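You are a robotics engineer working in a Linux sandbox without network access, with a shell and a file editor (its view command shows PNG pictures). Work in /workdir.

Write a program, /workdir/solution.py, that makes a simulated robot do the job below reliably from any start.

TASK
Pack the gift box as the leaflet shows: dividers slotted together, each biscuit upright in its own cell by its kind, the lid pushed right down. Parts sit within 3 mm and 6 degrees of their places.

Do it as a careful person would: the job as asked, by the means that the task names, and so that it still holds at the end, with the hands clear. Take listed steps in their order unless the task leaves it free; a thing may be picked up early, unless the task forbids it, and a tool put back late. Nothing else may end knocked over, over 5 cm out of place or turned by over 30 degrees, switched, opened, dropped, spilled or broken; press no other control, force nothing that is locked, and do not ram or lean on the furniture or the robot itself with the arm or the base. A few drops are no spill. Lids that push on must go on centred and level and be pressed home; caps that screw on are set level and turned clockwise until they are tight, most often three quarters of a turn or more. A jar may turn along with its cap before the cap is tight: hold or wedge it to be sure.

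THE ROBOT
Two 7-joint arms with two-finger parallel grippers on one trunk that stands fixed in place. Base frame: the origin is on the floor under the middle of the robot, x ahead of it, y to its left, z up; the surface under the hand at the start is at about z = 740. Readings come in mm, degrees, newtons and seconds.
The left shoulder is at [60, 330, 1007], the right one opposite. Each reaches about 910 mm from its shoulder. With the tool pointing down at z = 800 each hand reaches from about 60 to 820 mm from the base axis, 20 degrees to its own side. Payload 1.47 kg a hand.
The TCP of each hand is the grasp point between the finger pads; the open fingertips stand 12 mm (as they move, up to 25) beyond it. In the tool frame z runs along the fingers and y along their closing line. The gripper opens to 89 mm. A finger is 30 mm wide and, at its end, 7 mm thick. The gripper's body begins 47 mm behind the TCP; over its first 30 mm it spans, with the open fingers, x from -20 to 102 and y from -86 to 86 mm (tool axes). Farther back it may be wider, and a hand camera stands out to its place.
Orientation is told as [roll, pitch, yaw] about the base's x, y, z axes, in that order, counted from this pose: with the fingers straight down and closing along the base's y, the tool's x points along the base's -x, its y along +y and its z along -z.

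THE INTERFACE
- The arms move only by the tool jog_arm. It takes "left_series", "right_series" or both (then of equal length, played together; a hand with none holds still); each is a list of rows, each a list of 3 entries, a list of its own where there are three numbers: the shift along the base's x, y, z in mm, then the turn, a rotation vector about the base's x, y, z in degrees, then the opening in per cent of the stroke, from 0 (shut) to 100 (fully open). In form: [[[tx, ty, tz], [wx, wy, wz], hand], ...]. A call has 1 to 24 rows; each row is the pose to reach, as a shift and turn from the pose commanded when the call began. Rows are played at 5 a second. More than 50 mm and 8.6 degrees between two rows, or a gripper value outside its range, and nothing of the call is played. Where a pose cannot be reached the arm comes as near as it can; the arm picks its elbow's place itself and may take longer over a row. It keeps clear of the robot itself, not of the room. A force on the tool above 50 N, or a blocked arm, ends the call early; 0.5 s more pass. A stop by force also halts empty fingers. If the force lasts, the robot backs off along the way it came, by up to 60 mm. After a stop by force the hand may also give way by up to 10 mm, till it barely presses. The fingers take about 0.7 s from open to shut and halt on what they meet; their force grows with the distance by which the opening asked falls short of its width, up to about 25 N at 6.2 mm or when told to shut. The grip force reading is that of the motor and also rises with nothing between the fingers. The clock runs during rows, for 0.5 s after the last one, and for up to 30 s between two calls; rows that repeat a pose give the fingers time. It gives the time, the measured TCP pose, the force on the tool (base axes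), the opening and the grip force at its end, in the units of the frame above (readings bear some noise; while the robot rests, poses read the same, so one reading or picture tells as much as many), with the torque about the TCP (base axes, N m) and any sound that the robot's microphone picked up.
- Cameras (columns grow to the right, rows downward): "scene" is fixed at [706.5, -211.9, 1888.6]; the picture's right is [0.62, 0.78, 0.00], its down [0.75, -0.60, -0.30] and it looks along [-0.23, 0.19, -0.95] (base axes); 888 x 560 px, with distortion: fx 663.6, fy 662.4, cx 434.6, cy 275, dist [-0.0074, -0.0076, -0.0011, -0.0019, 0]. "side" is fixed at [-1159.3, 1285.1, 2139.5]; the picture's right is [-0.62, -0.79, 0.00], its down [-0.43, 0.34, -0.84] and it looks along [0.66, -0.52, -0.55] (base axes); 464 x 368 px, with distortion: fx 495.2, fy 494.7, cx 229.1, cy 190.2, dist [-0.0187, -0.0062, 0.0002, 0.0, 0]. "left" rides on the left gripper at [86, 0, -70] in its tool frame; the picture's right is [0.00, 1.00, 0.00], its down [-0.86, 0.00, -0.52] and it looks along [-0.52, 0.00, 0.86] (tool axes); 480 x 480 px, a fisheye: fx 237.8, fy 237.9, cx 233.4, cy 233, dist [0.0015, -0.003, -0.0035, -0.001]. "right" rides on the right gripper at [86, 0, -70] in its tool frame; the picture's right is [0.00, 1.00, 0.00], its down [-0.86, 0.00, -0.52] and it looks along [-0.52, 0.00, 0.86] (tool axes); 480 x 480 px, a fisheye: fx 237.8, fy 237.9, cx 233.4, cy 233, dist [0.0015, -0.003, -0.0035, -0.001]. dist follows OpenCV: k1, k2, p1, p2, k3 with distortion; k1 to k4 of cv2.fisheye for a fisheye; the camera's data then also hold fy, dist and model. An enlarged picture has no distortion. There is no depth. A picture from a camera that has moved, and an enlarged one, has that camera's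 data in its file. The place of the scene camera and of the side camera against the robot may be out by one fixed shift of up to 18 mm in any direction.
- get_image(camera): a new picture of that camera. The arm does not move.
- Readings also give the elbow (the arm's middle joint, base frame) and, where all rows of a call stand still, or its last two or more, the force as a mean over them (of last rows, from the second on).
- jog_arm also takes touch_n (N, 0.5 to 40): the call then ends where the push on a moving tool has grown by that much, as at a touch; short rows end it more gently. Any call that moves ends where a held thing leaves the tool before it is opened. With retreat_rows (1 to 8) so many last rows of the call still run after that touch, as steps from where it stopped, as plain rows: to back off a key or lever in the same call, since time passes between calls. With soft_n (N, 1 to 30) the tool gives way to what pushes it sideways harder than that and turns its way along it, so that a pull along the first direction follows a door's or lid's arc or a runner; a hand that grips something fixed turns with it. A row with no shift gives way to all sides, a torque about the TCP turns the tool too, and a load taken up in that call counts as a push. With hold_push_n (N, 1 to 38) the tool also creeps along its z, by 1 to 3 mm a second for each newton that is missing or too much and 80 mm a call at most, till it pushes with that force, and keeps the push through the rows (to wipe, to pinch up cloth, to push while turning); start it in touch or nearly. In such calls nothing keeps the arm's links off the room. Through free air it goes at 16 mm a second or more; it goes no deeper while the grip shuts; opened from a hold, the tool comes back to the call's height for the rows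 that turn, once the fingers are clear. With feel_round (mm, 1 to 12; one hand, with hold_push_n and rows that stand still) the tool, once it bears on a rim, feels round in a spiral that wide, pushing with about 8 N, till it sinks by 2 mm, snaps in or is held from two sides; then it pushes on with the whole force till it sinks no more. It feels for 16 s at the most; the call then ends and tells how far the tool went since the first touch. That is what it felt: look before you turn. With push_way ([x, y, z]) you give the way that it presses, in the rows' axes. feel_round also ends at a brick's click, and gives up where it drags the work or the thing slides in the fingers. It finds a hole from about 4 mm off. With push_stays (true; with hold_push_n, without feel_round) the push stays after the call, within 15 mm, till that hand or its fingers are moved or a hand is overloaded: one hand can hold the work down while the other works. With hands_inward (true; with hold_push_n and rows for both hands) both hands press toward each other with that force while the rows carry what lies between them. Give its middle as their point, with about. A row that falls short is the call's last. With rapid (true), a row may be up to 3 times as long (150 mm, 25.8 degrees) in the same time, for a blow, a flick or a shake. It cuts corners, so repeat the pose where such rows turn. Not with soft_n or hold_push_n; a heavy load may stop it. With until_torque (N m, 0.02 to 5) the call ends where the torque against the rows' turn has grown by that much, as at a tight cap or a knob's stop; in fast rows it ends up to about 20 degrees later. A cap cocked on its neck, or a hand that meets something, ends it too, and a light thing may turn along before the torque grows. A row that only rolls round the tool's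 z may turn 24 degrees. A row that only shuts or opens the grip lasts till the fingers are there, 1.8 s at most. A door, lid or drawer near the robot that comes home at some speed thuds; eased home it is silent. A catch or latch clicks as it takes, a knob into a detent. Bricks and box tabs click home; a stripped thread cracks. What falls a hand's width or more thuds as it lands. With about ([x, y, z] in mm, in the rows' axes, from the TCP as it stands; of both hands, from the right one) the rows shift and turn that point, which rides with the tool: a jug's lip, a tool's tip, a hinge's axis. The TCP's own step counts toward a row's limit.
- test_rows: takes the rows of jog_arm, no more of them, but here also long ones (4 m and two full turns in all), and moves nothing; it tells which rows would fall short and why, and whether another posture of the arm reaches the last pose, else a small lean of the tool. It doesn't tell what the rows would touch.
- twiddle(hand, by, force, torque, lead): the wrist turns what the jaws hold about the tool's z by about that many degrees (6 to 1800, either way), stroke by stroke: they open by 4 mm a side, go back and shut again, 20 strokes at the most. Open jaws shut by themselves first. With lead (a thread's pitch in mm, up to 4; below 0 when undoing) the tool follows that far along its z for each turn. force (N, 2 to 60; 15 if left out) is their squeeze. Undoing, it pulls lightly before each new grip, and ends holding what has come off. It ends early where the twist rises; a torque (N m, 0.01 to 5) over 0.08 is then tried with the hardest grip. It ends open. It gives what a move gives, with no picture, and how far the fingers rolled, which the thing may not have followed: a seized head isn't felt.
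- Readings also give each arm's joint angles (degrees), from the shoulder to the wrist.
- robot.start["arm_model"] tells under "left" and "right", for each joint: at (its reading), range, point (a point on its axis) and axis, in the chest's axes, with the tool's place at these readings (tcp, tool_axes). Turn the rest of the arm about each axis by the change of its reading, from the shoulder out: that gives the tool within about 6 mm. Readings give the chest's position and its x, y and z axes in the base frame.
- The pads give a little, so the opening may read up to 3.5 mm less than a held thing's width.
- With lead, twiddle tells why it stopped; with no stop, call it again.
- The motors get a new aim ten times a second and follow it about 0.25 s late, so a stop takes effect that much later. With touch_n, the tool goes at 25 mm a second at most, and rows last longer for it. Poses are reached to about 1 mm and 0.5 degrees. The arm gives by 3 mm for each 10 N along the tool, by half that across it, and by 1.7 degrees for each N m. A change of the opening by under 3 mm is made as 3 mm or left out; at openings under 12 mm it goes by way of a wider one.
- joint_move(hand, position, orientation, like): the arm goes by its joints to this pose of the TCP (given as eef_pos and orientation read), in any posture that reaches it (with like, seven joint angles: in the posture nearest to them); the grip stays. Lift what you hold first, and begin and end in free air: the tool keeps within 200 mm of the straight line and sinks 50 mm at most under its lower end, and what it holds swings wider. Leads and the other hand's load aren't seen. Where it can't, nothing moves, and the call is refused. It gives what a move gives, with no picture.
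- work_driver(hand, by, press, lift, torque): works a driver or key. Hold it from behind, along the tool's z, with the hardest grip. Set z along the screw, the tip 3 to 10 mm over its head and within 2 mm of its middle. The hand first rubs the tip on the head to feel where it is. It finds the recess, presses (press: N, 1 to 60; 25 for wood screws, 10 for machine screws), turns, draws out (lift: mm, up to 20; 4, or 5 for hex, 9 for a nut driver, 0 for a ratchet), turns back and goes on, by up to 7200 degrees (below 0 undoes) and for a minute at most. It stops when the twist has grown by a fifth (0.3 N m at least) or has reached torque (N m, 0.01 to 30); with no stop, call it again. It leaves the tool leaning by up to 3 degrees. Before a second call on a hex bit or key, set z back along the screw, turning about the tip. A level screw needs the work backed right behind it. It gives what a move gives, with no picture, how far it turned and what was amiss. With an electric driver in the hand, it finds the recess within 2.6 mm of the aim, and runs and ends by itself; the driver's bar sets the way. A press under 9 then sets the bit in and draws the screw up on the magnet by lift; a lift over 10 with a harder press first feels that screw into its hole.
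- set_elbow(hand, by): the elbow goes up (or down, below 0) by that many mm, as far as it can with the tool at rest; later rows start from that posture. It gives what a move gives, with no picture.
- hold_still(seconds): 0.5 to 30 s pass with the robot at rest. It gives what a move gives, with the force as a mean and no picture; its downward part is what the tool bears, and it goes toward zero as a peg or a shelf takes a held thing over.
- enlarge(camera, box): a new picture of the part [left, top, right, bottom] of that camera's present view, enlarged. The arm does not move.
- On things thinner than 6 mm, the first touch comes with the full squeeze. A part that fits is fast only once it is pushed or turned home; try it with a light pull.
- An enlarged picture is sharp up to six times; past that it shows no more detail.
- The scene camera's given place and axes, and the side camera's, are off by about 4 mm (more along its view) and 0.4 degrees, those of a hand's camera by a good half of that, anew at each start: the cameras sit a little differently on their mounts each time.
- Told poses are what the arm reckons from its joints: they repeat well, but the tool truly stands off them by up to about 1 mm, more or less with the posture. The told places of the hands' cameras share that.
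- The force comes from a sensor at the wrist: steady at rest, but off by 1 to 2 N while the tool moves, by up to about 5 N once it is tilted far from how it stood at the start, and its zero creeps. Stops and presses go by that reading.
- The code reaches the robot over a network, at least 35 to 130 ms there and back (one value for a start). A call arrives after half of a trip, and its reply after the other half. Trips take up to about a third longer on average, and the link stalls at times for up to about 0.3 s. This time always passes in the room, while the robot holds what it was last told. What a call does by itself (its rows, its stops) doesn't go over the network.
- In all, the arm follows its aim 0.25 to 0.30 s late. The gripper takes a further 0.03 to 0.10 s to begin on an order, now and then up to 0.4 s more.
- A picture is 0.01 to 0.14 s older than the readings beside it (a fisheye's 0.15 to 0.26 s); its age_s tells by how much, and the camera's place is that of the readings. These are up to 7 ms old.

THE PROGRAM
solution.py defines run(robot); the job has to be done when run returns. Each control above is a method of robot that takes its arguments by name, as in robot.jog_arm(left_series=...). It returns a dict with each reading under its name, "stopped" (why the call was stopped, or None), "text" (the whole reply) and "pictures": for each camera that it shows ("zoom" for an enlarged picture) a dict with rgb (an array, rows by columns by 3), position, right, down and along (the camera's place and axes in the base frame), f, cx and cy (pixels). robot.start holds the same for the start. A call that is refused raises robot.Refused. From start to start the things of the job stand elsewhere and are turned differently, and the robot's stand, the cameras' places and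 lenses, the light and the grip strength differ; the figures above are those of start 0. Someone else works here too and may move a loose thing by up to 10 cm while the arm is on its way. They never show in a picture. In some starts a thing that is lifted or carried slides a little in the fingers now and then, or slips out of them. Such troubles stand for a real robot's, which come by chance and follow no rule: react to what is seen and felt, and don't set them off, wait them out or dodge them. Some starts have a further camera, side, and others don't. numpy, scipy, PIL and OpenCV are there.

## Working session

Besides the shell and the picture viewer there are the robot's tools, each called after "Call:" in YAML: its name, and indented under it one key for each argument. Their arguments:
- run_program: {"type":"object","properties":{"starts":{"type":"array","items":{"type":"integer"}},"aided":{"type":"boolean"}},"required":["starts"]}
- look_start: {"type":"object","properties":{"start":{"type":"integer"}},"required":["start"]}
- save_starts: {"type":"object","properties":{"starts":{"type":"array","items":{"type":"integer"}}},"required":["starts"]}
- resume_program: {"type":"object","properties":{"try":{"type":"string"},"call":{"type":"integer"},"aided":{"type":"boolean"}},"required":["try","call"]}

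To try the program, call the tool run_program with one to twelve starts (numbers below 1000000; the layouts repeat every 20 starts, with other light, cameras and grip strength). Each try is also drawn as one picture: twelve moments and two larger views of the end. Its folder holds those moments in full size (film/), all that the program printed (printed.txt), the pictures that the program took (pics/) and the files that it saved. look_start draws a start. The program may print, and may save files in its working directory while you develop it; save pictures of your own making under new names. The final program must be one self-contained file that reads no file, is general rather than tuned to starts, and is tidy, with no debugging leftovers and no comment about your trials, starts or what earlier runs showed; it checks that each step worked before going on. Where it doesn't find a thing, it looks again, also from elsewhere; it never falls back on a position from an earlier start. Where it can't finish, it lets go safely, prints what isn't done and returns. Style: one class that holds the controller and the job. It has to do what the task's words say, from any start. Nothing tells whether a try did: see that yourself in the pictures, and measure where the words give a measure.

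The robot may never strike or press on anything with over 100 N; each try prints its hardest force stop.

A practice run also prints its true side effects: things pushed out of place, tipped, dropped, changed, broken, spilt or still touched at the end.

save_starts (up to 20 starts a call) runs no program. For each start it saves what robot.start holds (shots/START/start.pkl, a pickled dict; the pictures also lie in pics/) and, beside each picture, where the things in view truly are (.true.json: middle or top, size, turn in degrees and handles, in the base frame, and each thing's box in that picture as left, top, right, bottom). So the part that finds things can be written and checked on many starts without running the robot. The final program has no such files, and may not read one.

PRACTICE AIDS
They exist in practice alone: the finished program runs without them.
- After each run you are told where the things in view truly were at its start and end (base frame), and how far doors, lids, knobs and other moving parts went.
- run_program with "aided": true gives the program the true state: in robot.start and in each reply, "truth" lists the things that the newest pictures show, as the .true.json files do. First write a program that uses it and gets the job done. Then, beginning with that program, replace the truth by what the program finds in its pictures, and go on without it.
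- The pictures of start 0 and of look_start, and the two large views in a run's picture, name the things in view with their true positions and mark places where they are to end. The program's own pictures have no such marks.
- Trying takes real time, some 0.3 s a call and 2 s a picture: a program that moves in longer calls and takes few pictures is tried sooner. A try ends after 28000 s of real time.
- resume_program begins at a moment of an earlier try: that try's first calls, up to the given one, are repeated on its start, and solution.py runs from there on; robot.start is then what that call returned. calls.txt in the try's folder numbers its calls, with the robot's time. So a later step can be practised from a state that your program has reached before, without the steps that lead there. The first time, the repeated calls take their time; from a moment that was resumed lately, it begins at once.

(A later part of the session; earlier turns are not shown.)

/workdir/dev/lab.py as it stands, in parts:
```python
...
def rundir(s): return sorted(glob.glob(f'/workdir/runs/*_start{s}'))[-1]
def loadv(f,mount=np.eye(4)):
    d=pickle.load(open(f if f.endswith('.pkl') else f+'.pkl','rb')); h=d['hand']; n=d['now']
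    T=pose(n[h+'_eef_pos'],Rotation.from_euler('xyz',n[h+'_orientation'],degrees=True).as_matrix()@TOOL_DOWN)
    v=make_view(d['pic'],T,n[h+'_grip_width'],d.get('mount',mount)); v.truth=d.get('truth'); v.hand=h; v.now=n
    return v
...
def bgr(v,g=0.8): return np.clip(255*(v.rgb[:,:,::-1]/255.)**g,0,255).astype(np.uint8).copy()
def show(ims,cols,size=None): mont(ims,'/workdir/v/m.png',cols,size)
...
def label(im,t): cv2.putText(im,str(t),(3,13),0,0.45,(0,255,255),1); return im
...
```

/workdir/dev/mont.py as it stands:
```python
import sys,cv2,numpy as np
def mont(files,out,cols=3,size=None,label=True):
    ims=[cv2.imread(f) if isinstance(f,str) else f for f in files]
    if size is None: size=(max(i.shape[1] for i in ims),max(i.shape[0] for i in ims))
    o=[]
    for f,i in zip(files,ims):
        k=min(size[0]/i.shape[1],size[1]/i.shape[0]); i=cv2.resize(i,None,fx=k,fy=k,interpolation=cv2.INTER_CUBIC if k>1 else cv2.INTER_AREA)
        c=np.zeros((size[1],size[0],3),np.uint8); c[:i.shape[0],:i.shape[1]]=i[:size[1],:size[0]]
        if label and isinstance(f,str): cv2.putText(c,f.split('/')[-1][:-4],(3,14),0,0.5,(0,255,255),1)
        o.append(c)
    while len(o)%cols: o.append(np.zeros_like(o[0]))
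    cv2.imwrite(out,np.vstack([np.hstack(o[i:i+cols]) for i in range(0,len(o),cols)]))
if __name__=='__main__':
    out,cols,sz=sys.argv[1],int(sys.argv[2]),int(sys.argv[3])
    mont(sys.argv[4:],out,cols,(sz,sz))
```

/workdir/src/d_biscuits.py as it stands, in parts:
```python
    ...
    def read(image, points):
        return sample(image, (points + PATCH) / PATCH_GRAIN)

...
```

View /workdir/v/m.png

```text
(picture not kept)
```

```bash
cd /workdir; awk '/> pack_biscuits/{f=1} f' runs/022_start70/log.txt | cut -c1-190 | grep -v "seek_biscuits\|see_box\|fit_shape\|lift_elbow\|760. \] = B(pist\|760. \] = B(van" | sed -n '1,130p'
```

```text
 185.9 > pack_biscuits
 185.9 > find_biscuit chocolate
 193.9   look v33 call 129 left T(469.8 385.9 1059.2|90.0 t0.2) w 88.8 J3 -4
 193.9   fit_biscuit [v33] chocolate [448.5 379.8 768. ] = B(chocolate [450.  380.8 750.4] t0 s0.60)
 193.9 < find_biscuit = [left B(chocolate [450.  380.8 750.4] t0 s0.60)]
 193.9 > measure_biscuit left B(chocolate [450.  380.8 750.4] t0 s0.60)
 196.9   look v34 call 131 left T(359.5 379.9 826.7|90.5 t0.3) w 57.9 J3 -6
 198.9   look v35 call 133 left T(540.9 382.1 826.7|90.5 t0.1) w 57.9 J3 -5
 200.4   look v36 call 135 left T(449.6 380.6 816.1|90.5 t0.2) w 57.9 J3 -6
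 200.4   fit_biscuit [v34 v35 v36] chocolate [450.  380.8 750.4] = B(chocolate [450.8 375.8 766.1] t0 s0.73)
 200.4   fit_biscuit [v34 v35 v36] chocolate [450.8 375.8 766.1] = B(chocolate [451.1 375.7 766. ] t4 s0.78)
 200.4 < measure_biscuit = B(chocolate [450.8 375.8 766.1] t0 s0.73)
 200.4 > take_biscuit left B(chocolate [450.8 375.8 766.1] t0 s0.73)
 204.8   call 139 left [451.2, 375.6, 787.0] [0.3, -0.2, 90.5] F [0.2, -0.1, 0.0] M [0.03, 0.02, 0.01] w 57.9 
 210.2 < take_biscuit = T(-0.1 0.0 21.1|0.0 t0.2)
 210.2 > place_biscuit left [76.50 51] T(-0.1 0.0 21.1|0.0 t0.2)
 212.4   look v37 call 144 left T(531.7 74.9 835.7|89.0 t0.4) w 41.6 J3 10 HELD chocolate [ 0.  -0.2 20.7] yaw 0.0 tilt 0 F 7.6
 213.5   call 146 left [532.5, 76.1, 808.0] [0.1, -0.1, 89.0] F [0.4, -0.3, 0.0] M [0.04, 0.05, 0.0] w 41.6 
 217.5 < place_biscuit = None
 218.9   look v38 call 150 left T(583.5 54.4 930.5|89.5 t0.3) w 46.7 J3 10
 218.9   fit_biscuit [v38] chocolate [533.3  77.6 760. ] = B(chocolate [532.4  78.6 760. ] t0 s0.76)
 218.9   fit_biscuit [v38] chocolate [635.3  76.1 760. ] = B(chocolate [639.3  76.1 760. ] t0 s0.23)
 218.9   fit_biscuit [v38] chocolate [531.2 -75.4 760. ] = B(chocolate [533.9 -80.4 760. ] t0 s0.04)
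 218.9   fit_biscuit [v38] chocolate [633.2 -76.9 760. ] = B(chocolate [636.6 -80.1 760. ] t0 s0.18)
 218.9 > find_biscuit chocolate
 223.1   look v39 call 152 left T(469.9 386.4 1059.7|89.7 t0.1) w 46.7 J3 -6
 223.1   fit_biscuit [v39] chocolate [534.  370.6 768. ] = B(chocolate [540.  370.9 748. ] t0 s0.58)
 223.1 < find_biscuit = [left B(chocolate [540.  370.9 748. ] t0 s0.58)]
 223.1 > measure_biscuit left B(chocolate [540.  370.9 748. ] t0 s0.58)
 225.8   look v40 call 154 left T(450.2 369.3 824.6|90.7 t0.2) w 57.6 J3 -5
 227.5   look v41 call 156 left T(630.2 371.7 823.1|90.6 t0.2) w 57.6 J3 -4
 229.0   look v42 call 158 left T(539.4 371.1 813.9|90.6 t0.4) w 57.6 J3 -3
 229.0   fit_biscuit [v40 v41 v42] chocolate [540.  370.9 748. ] = B(chocolate [537.1 366.  765.7] t0 s0.77)
 229.0   fit_biscuit [v40 v41 v42] chocolate [537.1 366.  765.7] = B(chocolate [537.1 365.7 765.7] t3 s0.82)
 229.0 < measure_biscuit = B(chocolate [537.1 366.  765.7] t0 s0.77)
 229.0 > take_biscuit left B(chocolate [537.1 366.  765.7] t0 s0.77)
 233.4   call 162 left [537.2, 365.4, 786.4] [0.0, -0.1, 90.6] F [0.2, 0.1, 0.3] M [0.01, 0.03, -0.01] w 57.6 
 238.8 < take_biscuit = T(-0.4 0.0 20.8|0.0 t0.1)
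 238.8 > place_biscuit left [76.50 -51] T(-0.4 0.0 20.8|0.0 t0.1)
 241.1   look v43 call 167 left T(634.8 75.5 835.4|89.2 t0.1) w 41.6 J3 4 HELD chocolate [ 0.5 -0.2 20.4] yaw 85.8 tilt 0 F 8.2
 242.3   call 169 left [635.7, 75.0, 807.4] [-0.1, 0.2, 89.2] F [0.0, -0.1, 0.0] M [0.03, 0.0, 0.0] w 41.6 
 246.2 < place_biscuit = None
 247.7   look v44 call 173 left T(584.3 55.1 930.1|88.8 t0.3) w 46.7 J3 6
 247.7   fit_biscuit [v44] chocolate [635.2  75.9 760. ] = B(chocolate [635.8  78.  760. ] t0 s0.70)
 247.7   fit_biscuit [v44] chocolate [530.8 -75.5 760. ] = B(chocolate [533.6 -80.4 760. ] t0 s0.03)
 247.7   fit_biscuit [v44] chocolate [632.8 -77.1 760. ] = B(chocolate [637.  -79.9 760. ] t0 s0.17)
 247.7 > find_biscuit chocolate
 252.1   look v45 call 175 left T(468.9 386.1 1059.7|90.2 t0.1) w 46.7 J3 -10
 252.1   fit_biscuit [v45] chocolate [598.2 418.3 768. ] = B(chocolate [602.4 430.3 748.8] t0 s0.41)
 252.1 < find_biscuit = [left B(chocolate [602.4 430.3 748.8] t0 s0.41)]
 252.1 > measure_biscuit left B(chocolate [602.4 430.3 748.8] t0 s0.41)
 254.9   look v46 call 177 left T(512.7 429.7 824.8|90.2 t0.2) w 57.6 J3 -13
 256.6   look v47 call 179 left T(693.0 430.8 824.6|90.8 t0.1) w 57.6 J3 -11
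 258.2   look v48 call 181 left T(602.1 429.7 815.4|90.8 t0.3) w 57.6 J3 -11
 258.2   fit_biscuit [v46 v47 v48] chocolate [602.4 430.3 748.8] = B(chocolate [597.1 422.9 765.7] t0 s0.67)
 258.2   fit_biscuit [v46 v47 v48] chocolate [597.1 422.9 765.7] = B(chocolate [597.3 422.9 765.5] t2 s0.72)
 258.2 < measure_biscuit = B(chocolate [597.1 422.9 765.7] t0 s0.67)
 258.2 > take_biscuit left B(chocolate [597.1 422.9 765.7] t0 s0.67)
 262.8   call 185 left [596.9, 422.6, 786.9] [-0.2, -0.1, 80.7] F [0.5, -0.1, 0.2] M [0.03, 0.07, 0.0] w 57.6 
 266.8   call 188 left [596.4, 422.5, 842.1] [-0.3, -0.2, 80.7] F [0.1, 0.3, 0.1] M [-0.03, 0.02, -0.01] w 37.6 stopped in row 4 (left hand): the held thing left the tool; the commanded pose
 267.9 < take_biscuit = None
 270.9   look v49 call 190 left T(637.5 -0.3 930.1|-0.9 t0.2) w 37.6 J3 11
 270.9   fit_biscuit [v49] chocolate [531. -76. 760.] = B(chocolate [534.8 -76.8 760. ] t0 s0.04)
 270.9   fit_biscuit [v49] chocolate [633.  -77.5 760. ] = B(chocolate [633.2 -77.9 760. ] t0 s0.27)
 270.9 > find_biscuit chocolate
 275.5   look v50 call 192 left T(469.7 386.2 1060.1|90.0 t0.4) w 37.6 J3 -7
 275.5   fit_biscuit [v50] chocolate [716.9 362.1 768. ] = B(chocolate [727.3 358.4 759.2] t0 s0.33)
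 275.5 < find_biscuit = [left B(chocolate [727.3 358.4 759.2] t0 s0.33)]
 275.5 > measure_biscuit left B(chocolate [727.3 358.4 759.2] t0 s0.33)
 278.6   look v51 call 194 left T(638.0 357.1 835.1|90.6 t0.3) w 57.6 J3 -5
 280.2   look v52 call 196 left T(757.5 357.1 835.7|90.6 t0.0) w 57.6 J3 -5
 281.3   look v53 call 198 left T(726.7 357.9 824.9|90.6 t0.0) w 57.6 J3 -5
 281.3   fit_biscuit [v51 v52 v53] chocolate [727.3 358.4 759.2] = B(chocolate [724.4 354.8 766.5] t0 s0.71)
 281.3   fit_biscuit [v51 v52 v53] chocolate [724.4 354.8 766.5] = B(chocolate [724.4 354.5 766.6] t5 s0.74)
 281.3 < measure_biscuit = B(chocolate [724.4 354.8 766.5] t0 s0.71)
 281.3 > take_biscuit left B(chocolate [724.4 354.8 766.5] t0 s0.71)
 285.7   call 202 left [725.2, 354.7, 787.5] [0.0, 0.0, 90.6] F [0.2, -0.3, 0.4] M [0.05, 0.02, -0.01] w 57.6 
 291.1 < take_biscuit = T(0.0 0.0 21.1|0.0 t0.0)
 291.1 > place_biscuit left [-76.50 51] T(0.0 0.0 21.1|0.0 t0.0)
 294.2   look v54 call 207 left T(530.8 -76.6 836.5|88.8 t0.1) w 41.6 J3 3 HELD short div [-25.5 -50.7  80.5] yaw -89.8 tilt 0 F 7.9
 295.3   call 209 left [528.9, -76.6, 807.6] [0.0, 0.0, 88.8] F [0.3, -0.3, 0.0] M [0.07, 0.03, 0.0] w 41.6 
 299.3 < place_biscuit = None
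 301.1   look v55 call 213 left T(582.1 54.9 930.2|89.2 t0.0) w 46.7 J3 -1
 301.1   fit_biscuit [v55] chocolate [530.  -75.5 760. ] = B(chocolate [529.2 -76.1 760. ] t0 s0.62)
 301.1   fit_biscuit [v55] chocolate [632.  -77.2 760. ] = B(chocolate [635.6 -80.1 760. ] t0 s0.17)
 301.1 > find_biscuit chocolate
 305.9   look v56 call 215 left T(470.4 385.8 1059.9|89.9 t0.1) w 46.7 J3 -15
 305.9   fit_biscuit [v56] None [229. 200. 768.] = B(None [236.1 217.3 768.5] t180 s-0.07)
 305.9   fit_biscuit [v56] chocolate [601. 414. 768.] = B(chocolate [597.4 424.9 762.3] t0 s0.39)
 310.6   look v57 call 218 left T(642.7 475.1 1060.0|60.2 t0.2) w 46.7 J3 8
 310.6   fit_biscuit [v57] None [949.  166.3 768. ] = B(None [942.  151.2 766.3] t180 s0.01)
 310.6   fit_biscuit [v57] chocolate [603.  414.3 768. ] = B(chocolate [597.8 423.5 756.8] t0 s0.54)
 313.9   look v58 call 220 left T(310.9 499.9 1059.5|109.9 t0.3) w 46.7 J3 -2
 313.9   fit_biscuit [v58] None [292.3 445.7 768. ] = B(None [287.6 447.  732.5] t180 s0.03)
 313.9   fit_biscuit [v58] None [208.3 369.7 768. ] = B(None [213.  377.  756.6] t180 s0.06)
 313.9   fit_biscuit [v58] chocolate [596.3 413.7 768. ] = B(chocolate [595.8 425.6 762.5] t0 s0.28)
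 320.3   look v59 call 223 left T(499.9 205.9 1060.4|90.0 t0.1) w 46.7 J3 7
 320.3   fit_biscuit [v59] chocolate [512.4  92.  768. ] = B(chocolate [529.5  78.5 762.4] t0 s0.58)
 320.3 < find_biscuit = [left B(chocolate [529.5  78.5 762.4] t0 s0.58)]
 320.3 > measure_biscuit left B(chocolate [529.5  78.5 762.4] t0 s0.58)
 323.2   look v60 call 225 left T(440.7 92.7 838.1|80.6 t0.2) w 57.6 J3 15
 324.9   look v61 call 227 left T(617.9 64.9 837.3|80.5 t0.3) w 57.6 J3 11
 326.2   look v62 call 229 left T(529.9 78.5 829.4|80.5 t0.2) w 57.6 J3 13
 326.2   fit_biscuit [v60 v61 v62] chocolate [529.5  78.5 762.4] = B(chocolate [533.2  76.5 762.6] t0 s0.75)
 326.2   fit_biscuit [v60 v61 v62] chocolate [533.2  76.5 762.6] = B(chocolate [533.5  76.6 762.5] t20 s0.81)
 326.2 < measure_biscuit = B(chocolate [533.5  76.6 762.5] t20 s0.81)
 326.2 > take_biscuit left B(chocolate [533.5  76.6 762.5] t20 s0.81)
 330.2   call 232 left [544.4, 77.2, 790.7] [20.8, 0.3, 90.3] F [-0.1, 0.3, 1.3] M [0.05, 0.1, -0.03] w 57.9 stopped in row 6 (left hand): the force on the tool changed by as much as was ask
 332.8 < take_biscuit = None
 335.6   look v63 call 236 left T(583.7 54.6 930.1|88.7 t0.4) w 57.6 J3 13
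 335.6   fit_biscuit [v63] chocolate [632.7 -77.4 760. ] = B(chocolate [635.5 -81.7 760. ] t0 s0.18)
 335.6 > find_biscuit chocolate
 339.5   look v64 call 238 left T(469.5 386.8 1059.9|90.1 t0.2) w 57.6 J3 -4
 339.5   fit_biscuit [v64] chocolate [598.2 415.2 768. ] = B(chocolate [596.4 425.6 762. ] t0 s0.40)
 342.6   look v65 call 240 left T(643.1 474.4 1059.7|60.1 t0.2) w 57.6 J3 -6
 342.6   fit_biscuit [v65] None [781.3 165.6 768. ] = B(None [793.  159.3 769. ] t180 s0.10)
 342.6   fit_biscuit [v65] None [949.3 165.6 768. ] = B(None [933.  157.5 776.2] t180 s0.01)
 342.6   fit_biscuit [v65] chocolate [605.3 415.6 768. ] = B(chocolate [597.8 423.6 757.5] t0 s0.52)
 346.3   look v66 call 242 left T(310.7 500.8 1059.8|109.9 t0.2) w 57.6 J3 -12
 346.3   fit_biscuit [v66] None [292.2 446.2 768. ] = B(None [289.  446.9 737. ] t180 s0.07)
 346.3   fit_biscuit [v66] None [208.2 370.2 768. ] = B(None [215.1 377.8 760.4] t180 s0.04)
 346.3   fit_biscuit [v66] chocolate [596.2 414.2 768. ] = B(chocolate [597.6 426.  760.5] t0 s0.31)
 350.4   look v67 call 244 left T(500.1 206.1 1060.2|90.1 t0.3) w 57.6 J3 14
 350.4   fit_biscuit [v67] chocolate [513.   92.2 768. ] = B(chocolate [525.6  80.6 777.4] t0 s0.41)
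 350.4 < find_biscuit = [left B(chocolate [525.6  80.6 777.4] t0 s0.41)]
 350.4 > measure_biscuit left B(chocolate [525.6  80.6 777.4] t0 s0.41)
 353.3   look v68 call 246 left T(436.0 96.1 853.4|80.7 t0.3) w 57.6 J3 22
 356.0   look v69 call 248 left T(615.6 64.4 853.3|80.6 t0.1) w 57.6 J3 17
 357.5   look v70 call 250 left T(525.2 80.9 843.7|80.5 t0.1) w 57.6 J3 20
 357.5   fit_biscuit [v68 v69 v70] chocolate [525.6  80.6 777.4] = B(chocolate [533.   76.8 762.7] t0 s0.77)
```

```bash
cd /workdir; grep -H "DROP\|DATA" runs/022_*/log.txt | cut -c10-260 | sed "s/'size': \[[^]]*\], //; s/np.float64//"; sed -n '/ 90.2 /,$p' runs/022_start77/log.txt | cut -c1-200 | head -40
```

```text
start60/log.txt: 313.4 DROP 60 vanilla ((181.34229919647663), {'name': 'vanilla sandwich biscuit', 'centre': [589.0, 105.0, 764.0], 'yaw': -107.0, 'tilt': 76, 'foot_top_z': [731.0, 797.0]})
start60/log.txt: 319.9 DATA biscuit vanilla [61, 62, 63, 64]
start60/log.txt: 342.5 DROP 70 vanilla ((135.21148537234984), {'name': 'vanilla sandwich biscuit', 'centre': [472.0, 11.0, 764.0], 'yaw': -138.0, 'tilt': 76, 'foot_top_z': [735.0, 793.0]})
start60/log.txt: 348.9 DATA biscuit vanilla [71, 72, 73, 74]
start60/log.txt: 372.4 DROP 80 vanilla ((135.01281945936836), {'name': 'vanilla sandwich biscuit', 'centre': [511.0, 106.0, 763.0], 'yaw': 144.0, 'tilt': 133, 'foot_top_z': [733.0, 793.0]})
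start60/log.txt: 378.8 DATA biscuit vanilla [81, 82, 83, 84]
start60/log.txt: 401.5 DROP 90 vanilla ((1.0), {'name': 'vanilla sandwich biscuit', 'centre': [511.0, 106.0, 763.0], 'yaw': 144.0, 'tilt': 134, 'foot_top_z': [733.0, 793.0]})
start60/log.txt: 408.3 DATA biscuit vanilla [91, 92, 93, 94]
start60/log.txt: 432.5 DROP 100 pistachio ((154.74750551564324), {'name': 'pistachio sandwich biscuit', 'centre': [611.0, 90.0, 789.0], 'yaw': 86.0, 'tilt': 43, 'foot_top_z': [757.0, 821.0]})
start60/log.txt: 439.3 DATA biscuit pistachio [101, 102, 103, 104]
start61/log.txt: 325.2 DROP 60 vanilla ((261.13798865347576), {'name': 'vanilla sandwich biscuit', 'centre': [425.0, 125.0, 764.0], 'yaw': 123.0, 'tilt': 127, 'foot_top_z': [734.0, 794.0]})
start61/log.txt: 331.3 DATA biscuit vanilla [61, 62, 63, 64]
start61/log.txt: 353.6 DROP 70 vanilla ((129.74011537017762), {'name': 'vanilla sandwich biscuit', 'centre': [480.0, 184.0, 764.0], 'yaw': 110.0, 'tilt': 76, 'foot_top_z': [731.0, 797.0]})
start61/log.txt: 359.4 DATA biscuit vanilla [71, 72, 73, 74]
start67/log.txt:  69.3 DROP 14 ((216.52991932368366), {'name': 'long divider', 'centre': [362.0, -144.0, 754.0], 'yaw': -115.0, 'tilt': 87, 'foot_top_z': [740.0, 769.0]})
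start67/log.txt:  76.5 DATA divider 204 [15, 16, 17, 18]
start67/log.txt: 108.4 DROP 27 ((279.0904037956217), {'name': 'short divider', 'centre': [492.0, -89.0, 782.0], 'yaw': -76.0, 'tilt': 91, 'foot_top_z': [773.0, 791.0]})
start67/log.txt: 115.7 DATA divider 153 [28, 29, 30, 31]
start67/log.txt: 135.3 DROP 35 ((119.24243731534378), {'name': 'short divider', 'centre': [422.0, -215.0, 759.0], 'yaw': -82.0, 'tilt': 49, 'foot_top_z': [750.0, 768.0]})
start67/log.txt: 143.2 DATA divider 153 [36, 37, 38, 39]
start67/log.txt: 160.9 DROP 43 ((109.10889834071403), {'name': 'short divider', 'centre': [359.0, -261.0, 763.0], 'yaw': -91.0, 'tilt': 80, 'foot_top_z': [759.0, 766.0]})
start67/log.txt: 168.3 DATA divider 153 [44, 45, 46, 47]
start68/log.txt:  68.3 DROP 14 ((146.44222209522357), {'name': 'long divider', 'centre': [265.0, -224.0, 758.0], 'yaw': -92.0, 'tilt': 127, 'foot_top_z': [750.0, 766.0]})
start71/log.txt: 119.9 DROP 22 ((387.19419305583966), {'name': 'short divider', 'centre': [523.0, -9.0, 774.0], 'yaw': -15.0, 'tilt': 91, 'foot_top_z': [763.0, 786.0]})
start71/log.txt: 126.4 DATA divider 153 [23, 24, 25, 26]
start71/log.txt: 142.7 DROP 30 ((109.05255888325765), {'name': 'short divider', 'centre': [368.0, -276.0, 761.0], 'yaw': -93.0, 'tilt': 90, 'foot_top_z': [760.0, 762.0]})
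start71/log.txt: 149.1 DATA divider 153 [31, 32, 33, 34]
  90.2   call 55 right [296.3, -358.6, 842.5] [0.1, -0.4, -85.2] F [-0.3, -0.5, 0.0] M [0.07, -0.04, 0.0] w 0.0 stopped in row 4 (right hand): the held thing left the tool; the commanded pose is now t
  91.6 < take_divider = None
  91.6 < fetch_divider = None
  91.6 > fetch_divider right 204.00
  93.6   look v17 call 57 right T(420.6 -356.0 1060.0|-89.7 t0.2) w 49.5 J3 -5
  93.6   seek_strips v17 774.00 = [[204.00 26.41 T(313.0 -353.6 774.0|94.5 t0.0)] [153.00 12.22 T(360.1 -350.7 774.0|95.2 t0.0)] [153.00 11.54 T(389.9 -348.5 774.0|94.1 t0.0)] [153.00 8.81 T(419.1 -34
  93.6   fit_shape [v17] S204 T(313.0 -353.6 750.0|94.5 t0.0) = None
  95.4   look v18 call 59 right T(540.0 -416.6 1059.6|-90.2 t0.3) w 49.5 J3 -10
  95.4   seek_strips v18 774.00 = [[204.00 31.87 T(319.1 -355.0 774.0|94.4 t0.0)] [153.00 20.91 T(365.9 -352.4 774.0|95.3 t0.0)] [153.00 19.45 T(395.0 -348.9 774.0|94.2 t0.0)] [153.00 15.93 T(424.5 -3
  95.4   fit_shape [v18] S204 T(319.1 -355.0 750.0|94.4 t0.0) = None
  98.3   look v19 call 61 right T(479.1 -64.9 1060.3|-90.2 t0.2) w 49.5 J3 12
  98.3   seek_strips v19 774.00 = [[153.00 7.15 T(456.4 -35.6 774.0|12.6 t0.0)]]
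 101.5   look v20 call 63 right T(300.8 -461.8 1060.3|-109.7 t0.2) w 49.5 J3 -18
 101.5   seek_strips v20 774.00 = [[204.00 24.20 T(308.2 -356.5 774.0|94.6 t0.0)] [153.00 9.55 T(357.6 -352.2 774.0|94.4 t0.0)] [153.00 10.71 T(386.9 -350.0 774.0|94.8 t0.0)] [153.00 12.08 T(416.4 -34
 101.5   fit_shape [v20] S204 T(308.2 -356.5 750.0|94.6 t0.0) = None
 104.1   look v21 call 65 right T(372.7 -193.4 1059.5|-60.2 t0.2) w 49.5 J3 -0
 104.1   seek_strips v21 774.00 = [[204.00 25.41 T(309.1 -346.9 774.0|94.8 t0.0)] [153.00 10.68 T(387.7 -343.2 774.0|95.0 t0.0)] [153.00 11.00 T(417.5 -341.8 774.0|95.2 t0.0)] [204.00 8.47 T(478.1 -35
 104.1   fit_shape [v21] S204 T(309.1 -346.9 750.0|94.8 t0.0) = T(316.0 -335.9 750.0|94.4 t0.0)
 104.1 > take_divider right 204.00 T(316.0 -335.9 750.0|94.4 t0.0)
 106.6   look v22 call 67 right T(316.9 -350.6 824.0|-85.3 t0.1) w 19.5 J3 -14
 106.6   fit_shape [v22] S204 T(316.0 -335.9 750.0|-85.6 t0.0) = None
 106.6 < take_divider = None
 106.6 < fetch_divider = None
 106.6 > fetch_divider right 204.00
 110.0   look v23 call 70 right T(419.8 -355.7 1060.3|-89.7 t0.2) w 49.5 J3 -10
 110.0   seek_strips v23 774.00 = [[204.00 26.22 T(312.9 -353.1 774.0|94.8 t0.0)] [153.00 12.57 T(360.6 -350.5 774.0|94.8 t0.0)] [153.00 11.46 T(390.5 -348.4 774.0|94.8 t0.0)] [153.00 9.09 T(420.1 -34
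 110.0   fit_shape [v23] S204 T(312.9 -353.1 750.0|94.8 t0.0) = T(303.7 -356.8 750.0|94.9 t0.0)
 110.0 > take_divider right 204.00 T(303.7 -356.8 750.0|94.9 t0.0)
 112.3   look v24 call 72 right T(304.9 -371.0 824.3|-85.2 t0.3) w 19.5 J3 -16
 112.3   fit_shape [v24] S204 T(303.7 -356.8 750.0|-85.1 t0.0) = None
 112.3 < take_divider = None
 112.3 < fetch_divider = None
 112.3 > fetch_divider right 204.00
 115.6   look v25 call 75 right T(420.0 -356.2 1060.3|-89.7 t0.1) w 49.5 J3 -10
 115.6   seek_strips v25 774.00 = [[204.00 25.26 T(313.0 -353.1 774.0|94.7 t0.0)] [153.00 12.63 T(360.7 -350.9 774.0|95.2 t0.0)] [153.00 10.40 T(389.8 -347.3 774.0|94.5 t0.0)] [153.00 8.25 T(419.7 -34
 115.6   fit_shape [v25] S204 T(313.0 -353.1 750.0|94.7 t0.0) = T(303.8 -357.9 750.0|94.7 t0.0)
 115.6 > take_divider right 204.00 T(303.8 -357.9 750.0|94.7 t0.0)
 118.0   look v26 call 77 right T(304.3 -371.8 823.6|-85.8 t0.2) w 19.5 J3 -16
 118.0   fit_shape [v26] S204 T(303.8 -357.9 750.0|-85.3 t0.0) = None
 118.0 < take_divider = None
```

```bash
cd /workdir; cat > dev/s2.py <<'E'
exec(open('/workdir/dev/lab.py').read())
ims=[]
for a in sys.argv[2:]:
    d,ns=a.split(':')
    for n in ns.split(','):
        v=loadv(f'{rundir(d) if "_" not in d else "/workdir/runs/"+d}/v{n}'); ims.append(label(bgr(v)[:370],d+':'+n))
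show(ims,int(sys.argv[1]))
E
python3 dev/s2.py 4 67:15,16,28,29,36,37,44,45 71:23,24,31,32 77:17,22,24 68:15
```

```text
(no output)
```

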